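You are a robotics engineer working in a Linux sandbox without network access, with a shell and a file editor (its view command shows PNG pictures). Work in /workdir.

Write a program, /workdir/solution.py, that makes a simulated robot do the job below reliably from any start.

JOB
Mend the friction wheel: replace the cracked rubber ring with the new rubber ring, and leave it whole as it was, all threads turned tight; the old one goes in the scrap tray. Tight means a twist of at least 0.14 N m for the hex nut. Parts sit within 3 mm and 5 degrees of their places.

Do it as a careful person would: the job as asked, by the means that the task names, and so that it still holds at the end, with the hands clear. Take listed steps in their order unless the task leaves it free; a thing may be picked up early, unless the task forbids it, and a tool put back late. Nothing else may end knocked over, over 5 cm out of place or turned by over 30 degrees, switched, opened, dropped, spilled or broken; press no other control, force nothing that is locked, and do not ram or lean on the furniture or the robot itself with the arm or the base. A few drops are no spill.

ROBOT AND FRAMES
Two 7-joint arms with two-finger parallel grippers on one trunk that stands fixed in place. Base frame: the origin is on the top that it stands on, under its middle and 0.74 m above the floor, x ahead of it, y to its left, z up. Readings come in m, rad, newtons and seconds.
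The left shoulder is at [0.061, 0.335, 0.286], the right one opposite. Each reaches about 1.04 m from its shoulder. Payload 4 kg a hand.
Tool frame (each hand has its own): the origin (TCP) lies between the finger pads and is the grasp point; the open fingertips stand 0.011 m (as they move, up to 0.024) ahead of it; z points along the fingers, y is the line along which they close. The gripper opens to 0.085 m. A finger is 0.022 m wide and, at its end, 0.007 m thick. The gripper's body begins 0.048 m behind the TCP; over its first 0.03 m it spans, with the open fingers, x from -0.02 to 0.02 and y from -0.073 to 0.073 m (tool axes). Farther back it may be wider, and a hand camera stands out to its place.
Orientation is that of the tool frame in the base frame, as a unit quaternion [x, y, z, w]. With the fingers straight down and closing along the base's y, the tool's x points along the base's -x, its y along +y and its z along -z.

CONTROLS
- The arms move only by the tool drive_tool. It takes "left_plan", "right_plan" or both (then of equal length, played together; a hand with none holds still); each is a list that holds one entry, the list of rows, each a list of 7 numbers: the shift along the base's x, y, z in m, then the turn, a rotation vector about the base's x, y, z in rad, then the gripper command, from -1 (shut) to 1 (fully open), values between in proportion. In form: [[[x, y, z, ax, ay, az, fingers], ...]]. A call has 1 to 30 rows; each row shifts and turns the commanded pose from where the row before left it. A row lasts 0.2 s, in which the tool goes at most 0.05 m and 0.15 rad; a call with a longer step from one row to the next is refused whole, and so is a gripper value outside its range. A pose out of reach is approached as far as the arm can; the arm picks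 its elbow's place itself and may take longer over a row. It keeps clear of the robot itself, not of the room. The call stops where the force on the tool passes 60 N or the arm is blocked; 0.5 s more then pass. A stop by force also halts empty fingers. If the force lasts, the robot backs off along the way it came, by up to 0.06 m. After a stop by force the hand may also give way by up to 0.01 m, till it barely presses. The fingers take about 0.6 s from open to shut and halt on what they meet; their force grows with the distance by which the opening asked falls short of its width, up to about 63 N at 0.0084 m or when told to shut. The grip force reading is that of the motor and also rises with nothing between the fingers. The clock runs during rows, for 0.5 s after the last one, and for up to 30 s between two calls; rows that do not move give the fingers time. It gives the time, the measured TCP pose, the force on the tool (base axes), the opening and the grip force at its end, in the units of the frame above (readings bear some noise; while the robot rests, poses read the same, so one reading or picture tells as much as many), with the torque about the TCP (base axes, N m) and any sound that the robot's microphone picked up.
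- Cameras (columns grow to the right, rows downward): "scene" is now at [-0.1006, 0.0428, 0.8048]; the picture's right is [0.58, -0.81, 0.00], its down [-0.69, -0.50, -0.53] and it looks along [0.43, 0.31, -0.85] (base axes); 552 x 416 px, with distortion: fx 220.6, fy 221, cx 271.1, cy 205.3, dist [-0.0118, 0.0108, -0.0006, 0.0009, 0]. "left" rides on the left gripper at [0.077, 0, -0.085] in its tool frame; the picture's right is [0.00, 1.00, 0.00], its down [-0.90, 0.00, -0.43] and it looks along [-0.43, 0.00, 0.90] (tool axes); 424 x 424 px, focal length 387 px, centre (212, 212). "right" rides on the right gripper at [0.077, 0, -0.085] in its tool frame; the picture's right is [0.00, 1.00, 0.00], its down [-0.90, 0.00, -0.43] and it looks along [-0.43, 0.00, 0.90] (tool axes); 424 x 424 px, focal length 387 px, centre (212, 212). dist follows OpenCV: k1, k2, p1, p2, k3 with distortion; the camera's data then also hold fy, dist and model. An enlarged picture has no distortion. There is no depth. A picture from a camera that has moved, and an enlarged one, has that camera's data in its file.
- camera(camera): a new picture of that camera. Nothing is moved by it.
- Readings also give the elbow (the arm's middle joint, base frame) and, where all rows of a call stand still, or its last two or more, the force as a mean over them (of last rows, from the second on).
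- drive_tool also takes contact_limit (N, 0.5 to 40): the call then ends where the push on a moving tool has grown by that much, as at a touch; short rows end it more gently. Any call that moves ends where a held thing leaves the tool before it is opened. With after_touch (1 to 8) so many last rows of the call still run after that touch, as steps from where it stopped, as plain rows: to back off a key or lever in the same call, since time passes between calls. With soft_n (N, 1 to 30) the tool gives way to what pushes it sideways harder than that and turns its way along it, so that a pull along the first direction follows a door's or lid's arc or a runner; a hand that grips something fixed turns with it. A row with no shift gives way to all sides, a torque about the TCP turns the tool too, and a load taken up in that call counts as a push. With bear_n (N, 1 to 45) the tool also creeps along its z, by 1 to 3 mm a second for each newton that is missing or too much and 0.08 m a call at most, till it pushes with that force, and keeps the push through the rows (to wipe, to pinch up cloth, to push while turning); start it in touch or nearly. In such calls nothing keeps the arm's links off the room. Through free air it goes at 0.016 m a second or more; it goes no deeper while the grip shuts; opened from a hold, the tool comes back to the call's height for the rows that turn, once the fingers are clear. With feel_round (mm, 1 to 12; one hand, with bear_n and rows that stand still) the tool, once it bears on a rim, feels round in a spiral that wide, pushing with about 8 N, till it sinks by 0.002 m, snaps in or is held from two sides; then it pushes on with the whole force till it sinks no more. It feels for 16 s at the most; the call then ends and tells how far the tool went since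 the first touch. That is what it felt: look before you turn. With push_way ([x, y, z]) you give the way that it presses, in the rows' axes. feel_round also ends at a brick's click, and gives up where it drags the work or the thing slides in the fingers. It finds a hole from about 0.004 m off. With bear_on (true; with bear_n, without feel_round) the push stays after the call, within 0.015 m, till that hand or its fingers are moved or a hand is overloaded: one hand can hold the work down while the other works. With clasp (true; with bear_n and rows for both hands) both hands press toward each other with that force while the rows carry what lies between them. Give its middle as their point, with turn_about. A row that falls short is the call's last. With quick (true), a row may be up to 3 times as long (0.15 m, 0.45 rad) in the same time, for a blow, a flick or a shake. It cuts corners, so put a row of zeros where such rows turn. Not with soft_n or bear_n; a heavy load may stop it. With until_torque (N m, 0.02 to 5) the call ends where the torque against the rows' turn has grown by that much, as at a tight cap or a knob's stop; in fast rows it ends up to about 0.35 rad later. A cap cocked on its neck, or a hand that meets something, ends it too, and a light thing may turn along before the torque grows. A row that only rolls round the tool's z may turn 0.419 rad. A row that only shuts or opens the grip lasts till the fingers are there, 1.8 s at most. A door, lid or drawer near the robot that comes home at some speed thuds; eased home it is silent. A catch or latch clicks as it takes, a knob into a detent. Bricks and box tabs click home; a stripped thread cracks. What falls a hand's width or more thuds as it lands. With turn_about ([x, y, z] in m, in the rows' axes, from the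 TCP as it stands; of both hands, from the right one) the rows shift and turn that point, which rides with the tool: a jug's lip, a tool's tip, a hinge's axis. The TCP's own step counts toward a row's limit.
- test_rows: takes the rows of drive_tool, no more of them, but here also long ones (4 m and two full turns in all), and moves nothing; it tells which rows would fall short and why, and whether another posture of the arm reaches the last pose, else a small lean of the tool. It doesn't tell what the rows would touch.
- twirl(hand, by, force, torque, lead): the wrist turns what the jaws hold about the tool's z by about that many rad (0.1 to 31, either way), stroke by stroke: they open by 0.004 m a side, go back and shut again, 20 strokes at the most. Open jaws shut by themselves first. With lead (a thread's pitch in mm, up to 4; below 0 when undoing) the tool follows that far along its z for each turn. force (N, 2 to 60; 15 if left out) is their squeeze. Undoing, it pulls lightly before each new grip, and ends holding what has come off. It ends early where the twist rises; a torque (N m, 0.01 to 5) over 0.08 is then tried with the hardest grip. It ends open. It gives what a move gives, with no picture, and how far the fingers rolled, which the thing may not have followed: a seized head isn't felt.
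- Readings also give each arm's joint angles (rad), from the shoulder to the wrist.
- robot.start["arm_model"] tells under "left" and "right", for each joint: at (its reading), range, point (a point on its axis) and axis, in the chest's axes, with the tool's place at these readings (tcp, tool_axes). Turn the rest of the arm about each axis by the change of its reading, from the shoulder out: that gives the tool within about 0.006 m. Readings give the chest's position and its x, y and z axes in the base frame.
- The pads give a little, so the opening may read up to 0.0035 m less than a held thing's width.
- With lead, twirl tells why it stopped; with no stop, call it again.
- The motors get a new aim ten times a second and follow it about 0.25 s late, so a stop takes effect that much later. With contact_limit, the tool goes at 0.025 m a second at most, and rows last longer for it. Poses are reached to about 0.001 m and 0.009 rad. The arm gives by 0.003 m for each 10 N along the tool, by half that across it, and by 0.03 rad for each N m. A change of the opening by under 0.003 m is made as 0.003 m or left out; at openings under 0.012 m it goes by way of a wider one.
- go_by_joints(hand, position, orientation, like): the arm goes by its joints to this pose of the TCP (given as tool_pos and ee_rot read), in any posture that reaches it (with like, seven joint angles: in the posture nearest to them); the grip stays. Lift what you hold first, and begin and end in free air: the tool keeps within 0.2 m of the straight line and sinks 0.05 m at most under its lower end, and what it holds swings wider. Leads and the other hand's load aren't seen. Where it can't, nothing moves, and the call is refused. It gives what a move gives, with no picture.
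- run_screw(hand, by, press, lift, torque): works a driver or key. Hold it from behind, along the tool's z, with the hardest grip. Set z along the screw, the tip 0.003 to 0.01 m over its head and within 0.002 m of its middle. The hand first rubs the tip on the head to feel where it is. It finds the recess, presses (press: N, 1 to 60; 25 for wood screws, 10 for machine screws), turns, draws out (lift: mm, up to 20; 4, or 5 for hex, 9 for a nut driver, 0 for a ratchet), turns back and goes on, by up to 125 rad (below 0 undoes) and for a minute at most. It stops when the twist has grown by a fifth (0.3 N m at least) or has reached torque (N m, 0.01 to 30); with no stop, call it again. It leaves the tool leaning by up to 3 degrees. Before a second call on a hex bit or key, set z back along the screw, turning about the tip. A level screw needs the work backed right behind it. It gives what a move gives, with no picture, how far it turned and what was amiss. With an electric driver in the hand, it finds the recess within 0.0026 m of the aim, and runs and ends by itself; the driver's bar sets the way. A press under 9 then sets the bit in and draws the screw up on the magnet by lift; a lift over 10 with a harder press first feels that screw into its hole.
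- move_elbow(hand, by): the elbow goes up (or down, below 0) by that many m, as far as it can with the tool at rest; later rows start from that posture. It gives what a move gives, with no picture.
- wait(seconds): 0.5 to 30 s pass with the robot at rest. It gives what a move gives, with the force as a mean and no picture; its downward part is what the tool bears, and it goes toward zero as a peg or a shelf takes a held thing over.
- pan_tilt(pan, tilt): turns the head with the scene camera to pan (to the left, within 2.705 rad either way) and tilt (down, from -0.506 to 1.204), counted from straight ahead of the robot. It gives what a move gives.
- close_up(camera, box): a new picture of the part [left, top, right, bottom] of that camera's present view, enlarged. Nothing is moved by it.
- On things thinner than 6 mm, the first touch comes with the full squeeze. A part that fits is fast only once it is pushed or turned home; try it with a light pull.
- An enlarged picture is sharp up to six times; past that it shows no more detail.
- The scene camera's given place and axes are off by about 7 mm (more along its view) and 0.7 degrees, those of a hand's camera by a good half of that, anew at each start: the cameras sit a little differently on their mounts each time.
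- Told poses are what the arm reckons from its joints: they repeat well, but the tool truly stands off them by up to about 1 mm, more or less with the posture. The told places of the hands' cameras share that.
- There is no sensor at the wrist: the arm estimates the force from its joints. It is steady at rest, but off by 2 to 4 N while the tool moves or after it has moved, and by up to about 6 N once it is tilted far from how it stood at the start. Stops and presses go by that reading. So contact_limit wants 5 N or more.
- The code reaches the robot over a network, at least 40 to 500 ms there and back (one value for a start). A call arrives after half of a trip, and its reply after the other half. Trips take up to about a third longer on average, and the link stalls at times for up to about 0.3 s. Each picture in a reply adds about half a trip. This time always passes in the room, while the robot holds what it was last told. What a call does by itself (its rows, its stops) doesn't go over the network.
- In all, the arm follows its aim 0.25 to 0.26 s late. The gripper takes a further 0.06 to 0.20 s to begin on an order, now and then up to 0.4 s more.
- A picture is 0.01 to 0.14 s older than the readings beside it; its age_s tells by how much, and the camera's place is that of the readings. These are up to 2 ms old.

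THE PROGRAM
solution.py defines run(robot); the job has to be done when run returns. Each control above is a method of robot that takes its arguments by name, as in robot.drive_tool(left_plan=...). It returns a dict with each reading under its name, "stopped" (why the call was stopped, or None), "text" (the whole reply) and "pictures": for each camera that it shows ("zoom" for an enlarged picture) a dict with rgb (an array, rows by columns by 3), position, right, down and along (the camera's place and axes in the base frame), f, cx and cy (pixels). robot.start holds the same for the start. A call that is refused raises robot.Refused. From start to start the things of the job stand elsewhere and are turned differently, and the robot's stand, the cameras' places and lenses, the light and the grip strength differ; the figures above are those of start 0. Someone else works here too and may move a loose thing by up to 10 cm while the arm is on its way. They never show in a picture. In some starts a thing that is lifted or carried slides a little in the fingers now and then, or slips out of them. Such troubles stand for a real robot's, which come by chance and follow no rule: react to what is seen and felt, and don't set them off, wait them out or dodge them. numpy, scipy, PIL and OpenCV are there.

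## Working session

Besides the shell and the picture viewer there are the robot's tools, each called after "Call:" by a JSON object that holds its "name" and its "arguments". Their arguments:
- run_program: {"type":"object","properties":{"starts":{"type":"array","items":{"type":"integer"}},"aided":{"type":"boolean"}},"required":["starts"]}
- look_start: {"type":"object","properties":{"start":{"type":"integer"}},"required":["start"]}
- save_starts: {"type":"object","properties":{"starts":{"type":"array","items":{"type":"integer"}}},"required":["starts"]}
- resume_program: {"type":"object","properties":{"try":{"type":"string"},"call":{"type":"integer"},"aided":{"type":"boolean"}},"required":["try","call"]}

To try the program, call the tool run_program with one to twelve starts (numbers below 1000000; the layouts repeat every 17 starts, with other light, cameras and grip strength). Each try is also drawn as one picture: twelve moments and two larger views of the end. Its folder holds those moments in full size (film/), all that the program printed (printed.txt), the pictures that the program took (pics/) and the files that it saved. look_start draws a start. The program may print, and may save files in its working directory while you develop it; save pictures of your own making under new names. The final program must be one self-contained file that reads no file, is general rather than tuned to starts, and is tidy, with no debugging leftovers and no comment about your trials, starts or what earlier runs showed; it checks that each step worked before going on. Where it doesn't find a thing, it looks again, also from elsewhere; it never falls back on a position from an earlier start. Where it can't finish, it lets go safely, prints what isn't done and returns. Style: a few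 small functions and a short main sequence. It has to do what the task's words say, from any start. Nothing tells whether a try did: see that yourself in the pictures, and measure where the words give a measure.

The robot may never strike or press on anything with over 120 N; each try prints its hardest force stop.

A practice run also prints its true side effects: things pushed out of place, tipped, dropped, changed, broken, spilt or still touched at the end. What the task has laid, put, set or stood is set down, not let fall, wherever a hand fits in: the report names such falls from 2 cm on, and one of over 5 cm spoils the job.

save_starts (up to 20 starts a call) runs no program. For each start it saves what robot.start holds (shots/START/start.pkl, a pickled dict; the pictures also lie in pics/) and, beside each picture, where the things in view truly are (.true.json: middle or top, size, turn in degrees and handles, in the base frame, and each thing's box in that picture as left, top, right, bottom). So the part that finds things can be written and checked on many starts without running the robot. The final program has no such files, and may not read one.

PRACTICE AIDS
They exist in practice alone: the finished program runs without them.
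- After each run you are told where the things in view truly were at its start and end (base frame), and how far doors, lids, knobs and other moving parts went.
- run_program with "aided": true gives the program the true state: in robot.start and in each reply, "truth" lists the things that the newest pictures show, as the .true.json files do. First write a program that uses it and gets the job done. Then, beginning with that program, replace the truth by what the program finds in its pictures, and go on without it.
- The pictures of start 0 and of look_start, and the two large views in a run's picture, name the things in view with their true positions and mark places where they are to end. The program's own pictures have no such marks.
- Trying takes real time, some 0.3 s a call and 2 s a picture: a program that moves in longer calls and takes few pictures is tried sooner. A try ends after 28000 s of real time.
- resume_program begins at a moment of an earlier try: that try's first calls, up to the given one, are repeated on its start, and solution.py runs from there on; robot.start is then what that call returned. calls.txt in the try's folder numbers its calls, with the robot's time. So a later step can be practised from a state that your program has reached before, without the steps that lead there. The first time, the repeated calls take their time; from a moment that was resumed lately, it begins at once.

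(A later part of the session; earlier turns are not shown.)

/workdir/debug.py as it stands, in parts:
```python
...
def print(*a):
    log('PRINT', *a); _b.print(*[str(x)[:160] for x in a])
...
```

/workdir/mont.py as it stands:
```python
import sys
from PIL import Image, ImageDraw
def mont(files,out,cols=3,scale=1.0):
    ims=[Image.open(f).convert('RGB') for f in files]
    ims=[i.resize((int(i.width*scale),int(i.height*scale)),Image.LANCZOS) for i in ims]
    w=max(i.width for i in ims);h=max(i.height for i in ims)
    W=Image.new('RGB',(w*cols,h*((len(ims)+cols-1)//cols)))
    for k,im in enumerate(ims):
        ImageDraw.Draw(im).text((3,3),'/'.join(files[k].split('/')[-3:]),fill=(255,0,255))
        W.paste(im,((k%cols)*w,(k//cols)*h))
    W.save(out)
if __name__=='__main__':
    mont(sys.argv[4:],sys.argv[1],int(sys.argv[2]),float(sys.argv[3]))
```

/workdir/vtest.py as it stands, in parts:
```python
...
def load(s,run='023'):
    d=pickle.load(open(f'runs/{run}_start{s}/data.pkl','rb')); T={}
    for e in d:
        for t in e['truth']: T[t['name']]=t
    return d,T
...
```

```bash
cd /workdir; sed -n '/bring  first nut/,/bring  second nut/p' runs/026_start46/log.txt | cut -c1-175 | head -70;  sed -n '/bring  side plate/,$p' runs/026_start46/log.txt | cut -c1-220 | head -40
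```

```text
>> bring  first nut   t=152
<< choose_grip  left first nut  -> (0.5236 [ 0.2183 -0.2515  0.0575] y-30 l0)
>> take  left first nut 0.5236 [ 0.2183 -0.2515  0.0575] y-30 l0 t=152
   #68 drive l t=158 tip [ 0.218  -0.2513  0.1007] y-31 l-0 w0.0237 g0 F [2 0 2] q [ 1.4  0.8  0.1 -0.7]  
>> spin first nut left [ 0.2183 -0.2515  0.0575] y-30 l0 30 t=158
   #69 drive l t=160 tip [ 0.2182 -0.251   0.0774] y-31 l-0 w0.0000 g44 F [1 0 1] q [ 1.4  0.9  0.1 -0.7]  
   #70 drive l t=163 tip [ 0.2182 -0.2515  0.0574] y-30 l-0 w0.0000 g44 F [1 0 3] q [ 1.4  0.9  0.1 -0.7] contact_limit=7 stopped in row 9 (left hand): the force on the tool c
   #71 drive l t=163 tip [ 0.2181 -0.2515  0.0606] y-30 l-0 w0.0000 g44 F [1 0 1] q [ 1.4  0.9  0.1 -0.7]  
   #72 drive l t=165 tip [ 0.2182 -0.2515  0.0577] y-30 l-0 w0.0000 g45 F [0 0 3] q [ 1.4  0.9  0.1 -0.7] contact_limit=7 stopped in row 6 (left hand): the force on the tool c
   #73 drive l t=166 tip [ 0.218  -0.2515  0.0607] y-30 l-0 w0.0000 g44 F [ 1 -1  1] q [ 1.4  0.9  0.1 -0.7]  
   #74 drive l t=168 tip [ 0.2186 -0.2522  0.0735] y-31 l-0 w0.0241 g0 F [2 0 1] q [ 1.4  0.9  0.1 -0.7]  
   #75 drive l t=170 tip [ 0.218  -0.2511  0.0502] y-30 l-0 w0.0241 g0 F [1 0 3] q [ 1.4  0.9  0.1 -0.7] contact_limit=7 
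<< feel_top first nut left [ 0.2183 -0.2515  0.05  ] y-30 l0 -> 0.0077
   #76 drive l t=172 tip [ 0.2182 -0.2506  0.0506] y-30 l0 w0.0148 g32 F [1 0 3] q [ 1.4  0.9  0.1 -0.7]  
   #77 drive l t=173 tip [ 0.2182 -0.2515  0.0505] y-30 l0 w0.0237 g0 F [1 1 2] q [ 1.4  0.9  0.1 -0.7]  
   #78 drive l t=176 tip [ 0.218  -0.251   0.0499] y-90 l0 w0.0148 g33 F [ 0 -1  1] q [ 1.2  0.9 -0.1  0.2]  
   #79 drive l t=177 tip [ 0.218  -0.251   0.0498] y-90 l0 w0.0237 g0 F [ 0 -1  0] q [ 1.2  0.9 -0.1  0.2]  
<< feel_axis [ 0.2183 -0.2515  0.0575] -> [ 0.218  -0.2505  0.0575]
   #80 drive l t=178 tip [ 0.218  -0.251   0.0498] y-90 l0 w0.0237 g0 F [0 0 0] q [ 1.2  0.9 -0.1  0.2]  
   #81 drive l t=186 tip [ 0.2187 -0.2507  0.0513] y-30 l-0 w0.0133 g26 F [0 0 1] q [ 1.6  1.   0.6 -0.4] quick=True 
   #82 drive l t=187 tip [ 0.2186 -0.2507  0.0512] y-30 l-0 w0.0244 g0 F [0 0 0] q [ 1.6  1.   0.6 -0.4]  
   #83 drive l t=195 tip [ 0.218  -0.2504  0.0502] y-30 l-0 w0.0127 g22 F [ 2 -2  0] q [ 1.6  1.   0.6 -0.4] quick=True 
   #84 drive l t=196 tip [ 0.2178 -0.2506  0.0497] y-30 l-0 w0.0244 g0 F [ 0 -1  0] q [ 1.6  1.   0.6 -0.4]  
   #85 drive l t=205 tip [ 0.2182 -0.2505  0.0505] y-30 l-0 w0.0127 g22 F [2 0 1] q [ 1.5  0.9  0.5 -0.5] quick=True 
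   #86 drive l t=206 tip [ 0.2179 -0.2504  0.0503] y-30 l-0 w0.0244 g0 F [1 1 1] q [ 1.5  0.9  0.5 -0.5]  
   #87 drive l t=214 tip [ 0.2176 -0.2501  0.0505] y-31 l0 w0.0127 g21 F [1 0 1] q [ 1.5  0.9  0.5 -0.5] quick=True 
   #88 drive l t=215 tip [ 0.2176 -0.2502  0.0505] y-31 l0 w0.0244 g0 F [ 1 -1  1] q [ 1.5  0.9  0.5 -0.5]  
   #89 drive l t=224 tip [ 0.2185 -0.2507  0.0502] y-30 l-0 w0.0127 g22 F [0 0 3] q [ 1.5  0.9  0.5 -0.5] quick=True 
   #90 drive l t=225 tip [ 0.2188 -0.2505  0.0501] y-30 l-0 w0.0244 g0 F [0 0 2] q [ 1.5  0.9  0.5 -0.5]  
   #91 drive l t=233 tip [ 0.2183 -0.2503  0.0502] y-31 l0 w0.0127 g22 F [2 0 2] q [ 1.5  0.9  0.4 -0.5] quick=True 
   #92 drive l t=234 tip [ 0.2179 -0.2504  0.0505] y-30 l0 w0.0244 g0 F [1 0 2] q [ 1.5  0.9  0.4 -0.5]  
   #93 drive l t=242 tip [ 0.2181 -0.2503  0.0507] y-30 l0 w0.0127 g20 F [ 1  0 -1] q [ 1.5  0.9  0.4 -0.5] quick=True 
   #94 drive l t=243 tip [ 0.2172 -0.2515  0.05  ] y-30 l0 w0.0244 g0 F [1 0 0] q [ 1.5  0.9  0.4 -0.5]  
   #95 drive l t=252 tip [ 0.2174 -0.2498  0.0498] y-30 l0 w0.0127 g20 F [-1  1  1] q [ 1.5  0.9  0.4 -0.5] quick=True 
   #96 drive l t=253 tip [ 0.2183 -0.2502  0.0511] y-30 l0 w0.0244 g0 F [1 0 1] q [ 1.5  0.9  0.4 -0.5]  
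   #97 drive l t=261 tip [ 0.2179 -0.2502  0.0498] y-31 l0 w0.0127 g20 F [1 0 2] q [ 1.5  0.9  0.4 -0.5] quick=True 
   #98 drive l t=262 tip [ 0.218  -0.2502  0.0498] y-31 l0 w0.0241 g0 F [1 0 2] q [ 1.5  0.9  0.4 -0.5]  
   #99 drive l t=271 tip [ 0.218  -0.2503  0.0499] y-31 l-0 w0.0127 g20 F [2 1 2] q [ 1.5  0.9  0.4 -0.5] quick=True 
   #100 drive l t=273 tip [ 0.2187 -0.25    0.0739] y-30 l-0 w0.0000 g42 F [1 1 1] q [ 1.5  0.9  0.4 -0.5]  
   #101 drive l t=275 tip [ 0.2173 -0.2506  0.0638] y-30 l-0 w0.0000 g45 F [1 1 3] q [ 1.5  0.9  0.4 -0.5] contact_limit=7 stopped in row 6 (left hand): the force on the tool 
   #102 drive l t=276 tip [ 0.2173 -0.2508  0.0666] y-30 l-0 w0.0000 g43 F [1 0 1] q [ 1.5  0.9  0.4 -0.5]  
   #103 drive l t=278 tip [ 0.2183 -0.2503  0.0637] y-31 l0 w0.0000 g46 F [0 1 2] q [ 1.5  0.9  0.4 -0.5] contact_limit=7 stopped in row 5 (left hand): the force on the tool c
   #104 drive l t=279 tip [ 0.2181 -0.2504  0.0674] y-31 l0 w0.0000 g42 F [1 0 0] q [ 1.5  0.9  0.4 -0.5]  
   #105 drive l t=280 tip [ 0.2176 -0.2508  0.0741] y-30 l-0 w0.0241 g0 F [ 2 -1  0] q [ 1.5  0.9  0.4 -0.6]  
   #106 drive l t=283 tip [ 0.2184 -0.2502  0.0497] y-30 l-0 w0.0241 g0 F [ 0 -1  2] q [ 1.5  0.9  0.4 -0.5] contact_limit=7 
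<< feel_top first nut left [ 0.218  -0.2505  0.05  ] y-30 l0 -> 0.0137
<< spin first nut left [ 0.218  -0.2505  0.0575] y-30 l0 30 -> [ 0.218  -0.2505  0.05  ] y-30 l0
   #107 drive l t=284 tip [ 0.2183 -0.2511  0.058 ] y-30 l-0 w0.0241 g0 F [1 0 0] q [ 1.5  0.9  0.4 -0.5] contact_limit=7 
   #108 drive l t=286 tip [ 0.2184 -0.2505  0.058 ] y-30 l0 w0.0127 g19 F [1 0 0] q [ 1.5  0.9  0.4 -0.5]  
>> detach first nut left [ 0.218  -0.2505  0.0575] y-30 l0 t=286
   #109 drive l t=287 tip [ 0.2184 -0.2505  0.058 ] y-30 l0 w0.0127 g19 F [1 0 0] q [ 1.5  0.9  0.4 -0.5] contact_limit=7 stopped in row 4 (left hand): the force on the tool c
   #110 drive l t=288 tip [ 0.2184 -0.2505  0.058 ] y-30 l0 w0.0127 g19 F [0 0 0] q [ 1.5  0.9  0.4 -0.5]  
   #111 drive l t=289 tip [ 0.2181 -0.2514  0.0577] y-30 l0 w0.0244 g0 F [1 0 0] q [ 1.5  0.9  0.4 -0.5]  
   #112 drive l t=292 tip [ 0.2175 -0.2499  0.0582] y-30 l0 w0.0127 g19 F [0 1 2] q [ 1.5  0.9  0.4 -0.5] quick=True 
   #113 drive l t=293 tip [ 0.2175 -0.2499  0.0582] y-30 l0 w0.0127 g20 F [1 0 1] q [ 1.5  0.9  0.4 -0.5] contact_limit=7 stopped in row 4 (left hand): the force on the tool c
   #114 drive l t=294 tip [ 0.2175 -0.2499  0.0582] y-30 l0 w0.0127 g19 F [1 0 2] q [ 1.5  0.9  0.4 -0.5]  
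   #115 drive l t=295 tip [ 0.2175 -0.25    0.0582] y-30 l0 w0.0244 g0 F [1 0 1] q [ 1.5  0.9  0.4 -0.5]  
   #116 drive l t=298 tip [ 0.2178 -0.2501  0.0579] y-30 l0 w0.0127 g19 F [0 1 1] q [ 1.5  0.9  0.4 -0.5] quick=True 
   #117 drive l t=300 tip [ 0.2178 -0.2501  0.058 ] y-31 l0 w0.0127 g20 F [0 1 1] q [ 1.5  0.9  0.4 -0.5] contact_limit=7 stopped in row 4 (left hand): the force on the tool c
   #118 drive l t=300 tip [ 0.2178 -0.2502  0.058 ] y-31 l-0 w0.0127 g20 F [0 0 1] q [ 1.5  0.9  0.4 -0.5]  
   #119 drive l t=302 tip [ 0.2178 -0.2502  0.0579] y-31 l-0 w0.0244 g0 F [0 0 1] q [ 1.5  0.9  0.4 -0.5]  
   #120 drive l t=305 tip [ 0.2183 -0.2505  0.0574] y-30 l-0 w0.0127 g21 F [1 2 1] q [ 1.5  0.9  0.4 -0.5] quick=True 
   #121 drive l t=306 tip [ 0.2183 -0.2504  0.0574] y-30 l-0 w0.0127 g22 F [1 1 1] q [ 1.5  0.9  0.4 -0.5] contact_limit=7 stopped in row 4 (left hand): the force on the tool 
   #122 drive l t=307 tip [ 0.2184 -0.2504  0.0574] y-30 l-0 w0.0127 g22 F [1 1 1] q [ 1.5  0.9  0.4 -0.5]  
   #123 drive l t=308 tip [ 0.2184 -0.2505  0.0575] y-30 l-0 w0.0244 g0 F [1 1 1] q [ 1.5  0.9  0.4 -0.5]  
   #124 drive l t=311 tip [ 0.2183 -0.2503  0.0582] y-30 l0 w0.0127 g20 F [0 1 4] q [ 1.5  0.9  0.4 -0.5] quick=True 
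   #125 drive l t=313 tip [ 0.2183 -0.2503  0.0582] y-30 l0 w0.0127 g19 F [0 0 1] q [ 1.5  0.9  0.4 -0.5] contact_limit=7 stopped in row 4 (left hand): the force on the tool c
   #126 drive l t=314 tip [ 0.2182 -0.2503  0.0582] y-30 l0 w0.0127 g19 F [0 0 2] q [ 1.5  0.9  0.4 -0.5]  
   #127 drive l t=315 tip [ 0.2178 -0.2514  0.0581] y-30 l0 w0.0244 g0 F [0 1 2] q [ 1.5  0.9  0.4 -0.5]  
   #128 drive l t=318 tip [ 0.218  -0.2503  0.0583] y-31 l-0 w0.0127 g22 F [0 1 1] q [ 1.4  0.9  0.3 -0.6] quick=True 
>> bring  side plate   t=710
<< choose_grip  left side plate  -> (1.0472 [ 0.2003 -0.22    0.047 ] y-0 l0)
>> take  left side plate 1.0472 [ 0.2003 -0.22    0.047 ] y-0 l0 t=710
   #280 drive l t=717 tip [ 0.2011 -0.2209  0.0921] y-0 l0 w0.0452 g0 F [2 0 0] q [ 1.5  0.8  0.3 -1.1]  
   #281 drive l t=720 tip [ 0.2001 -0.2195  0.0462] y-0 l0 w0.0452 g0 F [1 0 0] q [ 1.5  0.8  0.3 -1.1] contact_limit=7 
   #282 drive l t=722 tip [ 0.2    -0.2196  0.0466] y-0 l0 w0.0328 g55 F [0 1 2] q [ 1.5  0.8  0.3 -1.1]  
   #283 drive l t=724 tip [ 0.2006 -0.2194  0.077 ] y-0 l0 w0.0328 g55 F [ 2  1 -2] q [ 1.5  0.8  0.3 -1.1] contact_limit=20 
<< take  left side plate 1.0472 [ 0.2003 -0.22    0.047 ] y-0 l0 -> True
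>> set_aside  left  t=724
   #285 drive l t=729 tip [0.3387 0.2599 0.0902] y90 l-0 w0.0328 g55 F [ 0 -1 -3] q [ 0.9  0.3  0.8 -1.3]  
   #286 drive l t=734 tip [ 0.3402  0.26   -0.0002] y90 l-0 w0.0328 g55 F [ 1  0 -2] q [ 0.6  0.6  0.5 -1. ] contact_limit=7 stopped in row 22 (left hand): the force on the tool changed by as muc
<< put  left  -> -0.0002
   #287 drive l t=736 tip [0.3403 0.2598 0.0545] y90 l-0 w0.0452 g0 F [1 1 0] q [ 0.8  0.4  0.7 -1.2]  
<< release  left -> None
   #288 camera left ('side pl', [0.341, 0.259, 0.009], -180.0, 0)
<< sight  side plate  -> True [0.3412 0.2583 0.     0.5165]
<< set_aside  left  -> None
<< bring  side plate   -> None
>> bring  cracked ring   t=736
<< choose_grip  left cracked ring  -> (-1.5708 [ 0.2003 -0.22    0.033 ] y-75 l0)
>> take  left cracked ring -1.5708 [ 0.2003 -0.22    0.033 ] y-75 l0 t=736
   #291 drive l t=744 tip [ 0.2541 -0.2063  0.0905] y-75 l0 w0.0331 g0 F [0 0 1] q [ 1.2  0.8 -0.   0.1]  
   #292 drive l t=748 tip [ 0.2002 -0.2198  0.0332] y-75 l0 w0.0331 g0 F [0 0 2] q [ 1.2  0.9 -0.   0.1] contact_limit=7 
   #293 drive l t=749 tip [ 0.2    -0.2199  0.0335] y-75 l0 w0.0172 g41 F [0 1 2] q [ 1.2  0.9 -0.   0.1]  
   #294 drive l t=751 tip [ 0.2003 -0.2202  0.063 ] y-75 l-0 w0.0172 g42 F [0 0 0] q [ 1.2  0.8 -0.   0.1] contact_limit=20 
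<< take  left cracked ring -1.5708 [ 0.2003 -0.22    0.033 ] y-75 l0 -> True
   #296 drive l t=756 tip [0.3002 0.0428 0.0921] y30 l-0 w0.0172 g41 F [2 0 0] q [ 1.2  0.3  0.5 -1.1]  
   #297 camera left ('cracked', [0.299, 0.043, 0.098], -165.0, 0)
<< sight  scrap tray  0.0200 -> False
<< put  left  -> inf
   #298 drive l t=758 tip [0.2998 0.0422 0.1112] y30 l0 w0.0172 g41 F [ 1  0 -1] q [ 1.2  0.3  0.5 -1.1] contact_limit=20 
>> set_aside  left  t=758
PRINT Trying again: the left arm reaches no place for the cracked ring
   #299 drive l t=760 tip [0.3002 0.0425 0.1315] y30 l0 w0.0172 g42 F [2 0 0] q [ 1.3  0.2  0.5 -1.2] contact_limit=20 
>> set_aside  left  t=760
PRINT Trying again: the left arm reaches no place for the cracked ring
   #300 drive l t=761 tip [0.3    0.0427 0.1512] y30 l-0 w0.0172 g42 F [ 2  0 -1] q [ 1.3  0.2  0.5 -1.2] contact_limit=20 
>> set_aside  left  t=761
PRINT Trying again: the left arm reaches no place for the cracked ring
   #301 drive l t=763 tip [0.2999 0.0427 0.1717] y30 l-0 w0.0172 g42 F [ 1  0 -2] q [ 1.3  0.2  0.5 -1.2] contact_limit=20 
```

```bash
cd /workdir; sed -n '/bring  cracked/,$p' runs/026_start34/log.txt | cut -c1-260 | head -64; grep -h -E "feel_axis|feel_top" runs/026_start*/log.txt | sed 's/\[0[^]]*\] y/y/' | cut -c1-100 | head -40
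```

```text
>> bring  cracked ring   t=800
<< choose_grip  right cracked ring  -> None
<< choose_grip  right cracked ring  -> (1.5708 [0.2005 0.2796 0.033 ] y75 l0)
>> take  right cracked ring 1.5708 [0.2005 0.2796 0.033 ] y75 l0 t=800
   #299 drive r t=807 tip [0.2534 0.2649 0.0907] y74 l0 w0.0331 g0 F [ 0 -2  1] q [ 1.1  1.  -0.5 -0.2]  
   #300 drive r t=810 tip [0.2006 0.2801 0.0333] y75 l-0 w0.0331 g0 F [-1  0  1] q [ 1.1  1.  -0.5 -0.2] contact_limit=7 
   #301 drive r t=812 tip [0.2007 0.2799 0.0334] y75 l-0 w0.0171 g54 F [-1 -1  1] q [ 1.1  1.  -0.5 -0.2]  
   #302 drive r t=814 tip [0.2006 0.2797 0.0637] y74 l-0 w0.0171 g54 F [-2  0 -4] q [ 1.1  1.  -0.5 -0.2] contact_limit=20 
<< take  right cracked ring 1.5708 [0.2005 0.2796 0.033 ] y75 l0 -> True
   #303 drive r t=816 tip [0.2008 0.2801 0.0833] y74 l-0 w0.0084 g0 F [ 0  0 -2] q [ 1.1  1.  -0.5 -0.2] contact_limit=20 stopped in row 6 (right hand): the held thing left the tool; the comma
PRINT Trying again: the right arm stopped: stopped in row 6 (right hand): the held thing left the tool; the commanded pose is now the measured one
   #304 drive r t=818 tip [0.2526 0.2652 0.1387] y75 l-0 w0.0163 g0 F [-1  1 -1] q [ 1.1  0.9 -0.5 -0.2]  
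>> park  right t=818
   #305 drive r t=826 tip [ 0.352  -0.3349  0.1707] y-0 l-0 w0.0851 g0 F [-1  1  0] q [-0.   0.1 -0.   0. ]  
<< park  right -> None
<< choose_grip  right cracked ring  -> None
>> park  right t=826
   #306 drive r t=827 tip [ 0.3505 -0.3348  0.1696] y-0 l0 w0.0851 g0 F [-1  1 -1] q [-0.   0.1 -0.   0. ]  
<< park  right -> None
<< choose_grip  left cracked ring  -> (-1.5708 [0.2008 0.2801 0.    ] y-60 l20)
>> take  left cracked ring -1.5708 [0.2008 0.2801 0.    ] y-60 l20 t=827
   #309 drive l t=833 tip [0.2483 0.3073 0.091 ] y-60 l20 w0.0331 g0 F [-1  0  0] q [ 0.2  0.3 -0.3  0.2]  
   #310 camera left ('cracked', [0.204, 0.278, 0.042], 89.0, 2)
<< sight  cracked ring  -> False
>> find  cracked ring t=833
   #311 camera scene
<< sight  cracked ring  0.6000 -> True [0.2514 0.0973 0.     0.2901]
<< find  cracked ring -> None
<< take  left cracked ring -1.5708 [0.2008 0.2801 0.    ] y-60 l20 -> False
>> park  left t=833
   #312 drive l t=839 tip [0.1847 0.6728 0.1705] y0 l-0 w0.0851 g0 F [ 1 -2 -1] q [-1.   0.3  0.3  1.3]  
<< park  left -> None
<< choose_grip  right cracked ring  -> None
>> park  right t=839
   #313 drive r t=841 tip [ 0.3506 -0.3347  0.1696] y0 l-0 w0.0851 g0 F [0 0 0] q [-0.   0.1 -0.   0. ]  
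<< park  right -> None
<< choose_grip  left cracked ring  -> (-1.5708 [0.2514 0.0973 0.    ] y-73 l0)
>> take  left cracked ring -1.5708 [0.2514 0.0973 0.    ] y-73 l0 t=841
   #316 drive l t=849 tip [0.3033 0.1133 0.0901] y-73 l0 w0.0327 g0 F [1 0 0] q [ 0.4  0.4 -0.4  0.3]  
   #317 camera left
<< sight  cracked ring  -> True [0.2583 0.081  0.     0.2787]
<< take  left cracked ring -1.5708 [0.2514 0.0973 0.    ] y-73 l0 -> False
>> park  left t=849
   #318 drive l t=856 tip [0.184  0.6728 0.17  ] y0 l-0 w0.0851 g0 F [ 0 -1 -1] q [-1.   0.3  0.3  1.4]  
<< park  left -> None
<< choose_grip  right cracked ring  -> None
>> park  right t=856
   #319 drive r t=858 tip [ 0.3513 -0.3355  0.1706] y-0 l-0 w0.0851 g0 F [-2  1 -1] q [-0.   0.1 -0.   0. ]  
<< park  right -> None
<< choose_grip  left cracked ring  -> (-1.5708 [0.2583 0.081  0.    ] y-44 l0)
>> take  left cracked ring -1.5708 [0.2583 0.081  0.    ] y-44 l0 t=858
   #322 drive l t=866 tip [0.2964 0.1205 0.09  ] y-44 l-0 w0.0334 g0 F [-1  2  0] q [ 0.5  0.3 -0.2 -0.1]  
   #323 camera left
<< sight  cracked ring  -> True [0.2593 0.0812 0.     0.2161]
   #324 drive l t=871 tip [0.2593 0.0817 0.0003] y-44 l0 w0.0334 g0 F [1 0 0] q [ 0.6  0.6 -0.1 -0.2] contact_limit=7 
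   #325 drive l t=873 tip [0.2595 0.0813 0.0005] y-44 l-0 w0.0175 g65 F [ 2 -2  1] q [ 0.6  0.6 -0.1 -0.2]  
   #326 drive l t=875 tip [0.26   0.081  0.0308] y-44 l-0 w0.0175 g65 F [ 0 -1 -4] q [ 0.6  0.5 -0.2 -0.2] contact_limit=20 
<< take  left cracked ring -1.5708 [0.2583 0.081  0.    ] y-44 l0 -> True
   #328 drive l t=881 tip [0.2412 0.6158 0.0907] y60 l0 w0.0167 g60 F [ 1 -2 -2] q [-0.8  0.4  0.4  0.4]  
   #329 camera left ('new rub', [0.242, 0.617, 0.097], 119.0, 0)
<< sight  scrap tray  0.0200 -> False
<< put  left  -> inf
   #330 drive l t=884 tip [0.2422 0.6159 0.1111] y60 l0 w0.0167 g59 F [ 1  0 -4] q [-0.8  0.3  0.5  0.4] contact_limit=20 
>> set_aside  left  t=884
<< feel_top first nut right y-30 l0 -> 0.0077
<< feel_axis [0.2194 0.2477 0.0575] -> [0.2181 0.2492 0.0575]
<< feel_top first nut right y-30 l0 -> 0.0138
<< feel_top second nut right y90 l0 -> 0.0074
<< feel_axis [0.2199 0.3083 0.0575] -> [0.218  0.3099 0.0575]
<< feel_top second nut right y90 l0 -> 0.0139
<< feel_top third nut right y30 l12 -> 0.0064
<< feel_axis [0.1672 0.2784 0.0575] -> [0.1655 0.2797 0.0575]
<< feel_top third nut right y30 l12 -> 0.0125
<< feel_top first nut left [ 0.2172 -0.3001  0.05  ] y-30 l0 -> 0.0077
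<< feel_axis [ 0.2172 -0.3001  0.0575] -> [ 0.2175 -0.3006  0.0575]
<< feel_top first nut left [ 0.2175 -0.3006  0.05  ] y-30 l0 -> 0.0141
<< feel_top second nut left [ 0.2172 -0.2395  0.05  ] y90 l0 -> 0.0074
<< feel_axis [ 0.2172 -0.2395  0.0575] -> [ 0.2175 -0.2399  0.0575]
<< feel_top second nut left [ 0.2175 -0.2399  0.05  ] y90 l0 -> 0.0136
<< feel_top third nut left [ 0.1647 -0.2698  0.05  ] y30 l12 -> 0.0064
<< feel_axis [ 0.1647 -0.2698  0.0575] -> [ 0.1652 -0.2704  0.0575]
<< feel_top third nut left [ 0.1652 -0.2704  0.05  ] y30 l12 -> 0.0129
<< feel_top first nut left [ 0.217  -0.2894  0.05  ] y90 l0 -> 0.0073
<< feel_axis [ 0.217  -0.2894  0.0575] -> [ 0.2165 -0.2901  0.0575]
<< feel_top first nut left [ 0.2165 -0.2901  0.05  ] y90 l0 -> 0.0136
<< feel_top second nut left [ 0.1644 -0.3196  0.05  ] y30 l12 -> 0.0061
<< feel_axis [ 0.1644 -0.3196  0.0575] -> [ 0.1639 -0.3201  0.0575]
<< feel_top second nut left [ 0.1639 -0.3201  0.05  ] y30 l12 -> 0.0126
<< feel_top third nut left [ 0.2169 -0.35    0.05  ] y-30 l0 -> 0.0071
<< feel_axis [ 0.2169 -0.35    0.0575] -> [ 0.2167 -0.3505  0.0575]
<< feel_top third nut left [ 0.2167 -0.3505  0.05  ] y-30 l0 -> 0.0138
<< feel_top first nut right y150 l0 -> 0.0070
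<< feel_axis [0.1679 0.0984 0.0575] -> [0.1676 0.0997 0.0575]
<< feel_top first nut right y150 l0 -> 0.0132
<< feel_top second nut right y90 l0 -> 0.0071
<< feel_axis [0.1676 0.159  0.0575] -> [0.1675 0.1602 0.0575]
<< feel_top second nut right y90 l0 -> 0.0132
<< feel_top third nut right y30 l0 -> 0.0070
<< feel_axis [0.1153 0.1284 0.0575] -> [0.115  0.13   0.0575]
<< feel_top third nut right y30 l0 -> 0.0134
<< feel_top first nut right y30 l0 -> 0.0076
<< feel_axis [0.1846 0.0717 0.0575] -> [0.1849 0.0699 0.0575]
<< feel_top first nut right y30 l0 -> 0.0137
<< feel_top second nut right y150 l0 -> 0.0075
```

```bash
cd /workdir; ls runs/026_start46/pics | tail -4; ls runs/026_start34/pics | tail -30 | tr '\n' ' '; python3 - <<'EOF'
import pickle, numpy as np, cv2
ims=[]
for s in (34,35,36,40,44,46):
    cells, room = pickle.load(open(f'runs/026_start{s}/table.pkl','rb'))
    nx=len(np.unique(cells[:,0].round(3))); im=room.reshape(-1,nx).T[::-1,::-1]
    im=cv2.resize((np.clip(im/0.12,0,1)*200+55*(im>0)).astype(np.uint8),None,fx=6,fy=6,interpolation=cv2.INTER_NEAREST)
    cv2.putText(im,str(s),(3,15),0,0.5,255); ims.append(np.pad(im,2,constant_values=128))
cv2.imwrite('pics/tables.png',np.vstack([np.hstack(ims[i:i+2]) for i in (0,2,4)]))
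EOF
```

```text
333_left.json
333_left.png
343_left.json
343_left.png
494_left.json 494_left.png 498_right.json 498_right.png 501_right.json 501_right.png 509_left.json 509_left.png 510_scene.json 510_scene.png 513_left.json 513_left.png 516_left.json 516_left.png 519_left.json 519_left.png 522_left.json 522_left.png 525_left.json 525_left.png 528_left.json 528_left.png 531_left.json 531_left.png 534_left.json 534_left.png 538_right.json 538_right.png 541_right.json 541_right.png 
```

View /workdir/pics/tables.png

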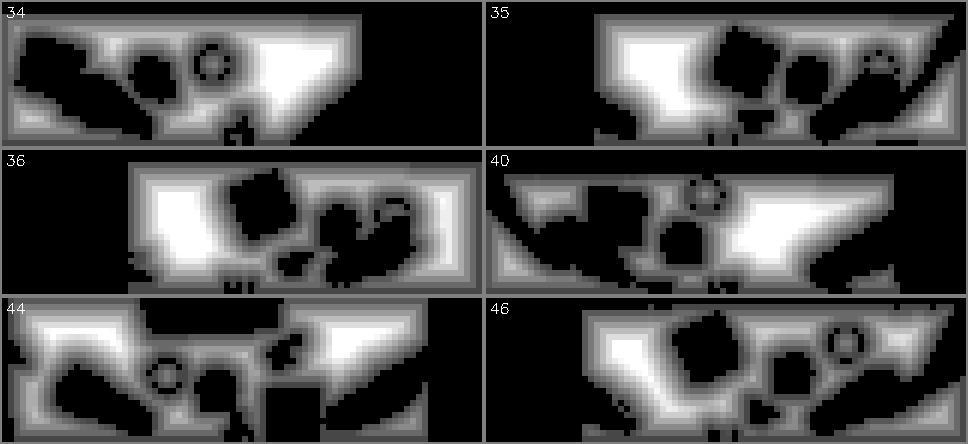

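```bash
cd /workdir; python3 mont.py pics/m.png 3 0.8 runs/026_start46/pics/343_left.png runs/026_start46/pics/333_left.png $(ls runs/026_start34/pics/*scene.png | sed -n 1p); cp runs/026_start34/film.png pics/film34.png; python3 -c "
from PIL import Image; print(Image.open('pics/film34.png').size)"
```

```text
(1280, 1000)
```

View /workdir/pics/m.png

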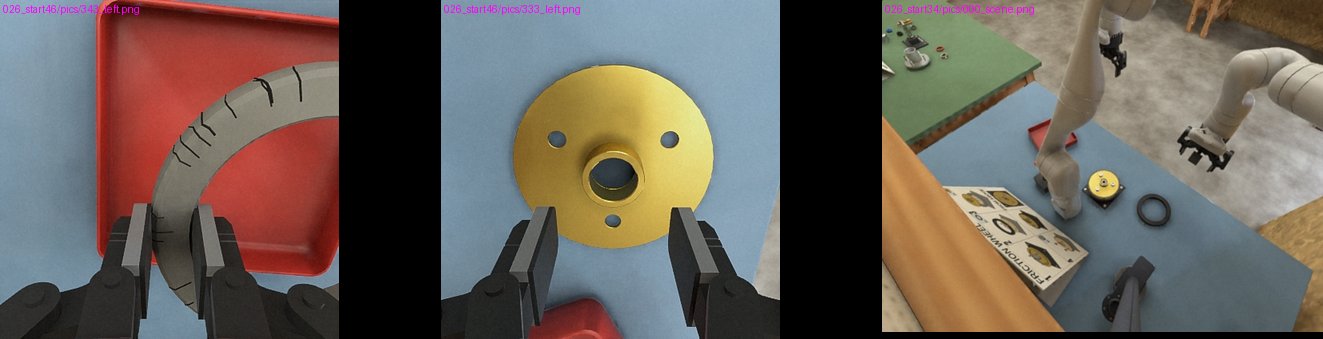

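```bash
cd /workdir; sed -n '/#330 drive/,$p' runs/026_start34/log.txt | cut -c1-240 | head -24; grep -E "<< put|socket " runs/026_start34/log.txt | cut -c1-150 | head -22; grep -E "camera" runs/026_start34/log.txt | grep -E "hex nut|side pl" | cut -c1-200 | tail -8
```

```text
   #330 drive l t=884 tip [0.2422 0.6159 0.1111] y60 l0 w0.0167 g59 F [ 1  0 -4] q [-0.8  0.3  0.5  0.4] contact_limit=20 
>> set_aside  left  t=884
   #332 drive l t=887 tip [0.2936 0.4693 0.0917] y55 l0 w0.0072 g0 F [2 0 0] q [-0.4  0.2  0.4 -0.1]  stopped in row 7 (left hand): the held thing left the tool; the comman
PRINT Trying again: the left arm stopped: stopped in row 7 (left hand): the held thing left the tool; the commanded pose is now the measured one
   #333 drive l t=889 tip [0.2491 0.5011 0.1485] y55 l0 w0.0152 g0 F [ 2 -2 -2] q [-0.4  0.1  0.4 -0.2]  
>> park  left t=889
   #334 drive l t=893 tip [0.1842 0.6729 0.1697] y0 l0 w0.0851 g0 F [ 4 -2  0] q [-0.9  0.3  0.4  1.4]  
<< park  left -> None
>> park  left t=893
   #335 drive l t=895 tip [0.1847 0.6731 0.17  ] y-0 l-0 w0.0851 g0 F [ 2 -1  0] q [-0.9  0.3  0.4  1.4]  
<< park  left -> None
<< choose_grip  right cracked ring  -> None
>> park  right t=895
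   #336 drive r t=896 tip [ 0.3513 -0.3355  0.1706] y-0 l-0 w0.0851 g0 F [-2  1 -1] q [-0.   0.1 -0.   0. ]  
<< park  right -> None
<< choose_grip  left cracked ring  -> (1.5708 [0.2936 0.4693 0.    ] y132 l0)
>> take  left cracked ring 1.5708 [0.2936 0.4693 0.    ] y132 l0 t=896
   #339 drive l t=903 tip [0.3338 0.5061 0.0557] y133 l0 w0.0331 g0 F [ 0 -2 -3] q [ 0.   0.5  0.8 -1. ]  
   #340 camera left ('new rub', [0.263, 0.489, 0.025], 90.0, 18) ('scrap t', [0.24, 0.618, 0.015], 74.0, 0)
<< sight  cracked ring  -> False
>> find  cracked ring t=903
   #341 camera scene
<< sight  cracked ring  0.6000 -> False
   #343 drive l t=907 tip [0.2999 0.4987 0.1804] y90 l15 w0.0331 g0 F [ 1 -2 -2] q [-0.3  0.3  0.7 -0.4]  
   #11 camera left ('hex nut', [0.165, 0.28, 0.055], 90.0, 0) ('hex nut', [0.218, 0.25, 0.055], 90.0, 0) ('hex nut', [0.218, 0.31, 0.055], 90.0, 0) ('
<< put  left  -> 0.0005
<< put  left  -> 0.0011
<< put  left  -> 0.0009
   #56 camera left ('hex nut', [0.165, 0.28, 0.055], 140.0, 0) ('hex nut', [0.218, 0.25, 0.055], -163.0, 0) ('hex nut', [0.218, 0.31, 0.055], 159.0, 0
<< put  left  -> -0.0015
   #62 camera right ('socket ', [0.072, 0.467, 0.057], 86.0, 0)
<< put  right  -> -0.0010
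<< put  right  -> 0.0006
<< put  right  -> 0.0011
<< put  right  -> 0.0000
<< put  left  -> inf
   #7 camera scene ('new rub', [0.259, 0.083, 0.007], 17.0, 0) ('side pl', [0.2, 0.28, 0.056], 90.0, 0) ('cracked', [0.2, 0.28, 0.04], 90.0, 0) ('scrap t', [0.24, 0.617, 0.015], 74.0, 0) ('wrench ', [
   #11 camera left ('hex nut', [0.165, 0.28, 0.055], 90.0, 0) ('hex nut', [0.218, 0.25, 0.055], 90.0, 0) ('hex nut', [0.218, 0.31, 0.055], 90.0, 0) ('socket ', [0.073, 0.467, 0.057], 85.0, 0)
   #56 camera left ('hex nut', [0.165, 0.28, 0.055], 140.0, 0) ('hex nut', [0.218, 0.25, 0.055], -163.0, 0) ('hex nut', [0.218, 0.31, 0.055], 159.0, 0) ('socket ', [0.074, 0.466, 0.144], 86.0, 2)
   #141 camera right ('hex nut', [0.319, 0.241, 0.005], -60.0, 0)
   #211 camera right ('hex nut', [0.338, 0.181, 0.005], -180.0, 0)
   #285 camera right ('side pl', [0.201, 0.28, 0.056], 90.0, 0) ('hex nut', [0.361, 0.12, 0.005], -120.0, 0)
   #296 camera right ('side pl', [0.301, -0.059, 0.009], 151.0, 0)
```

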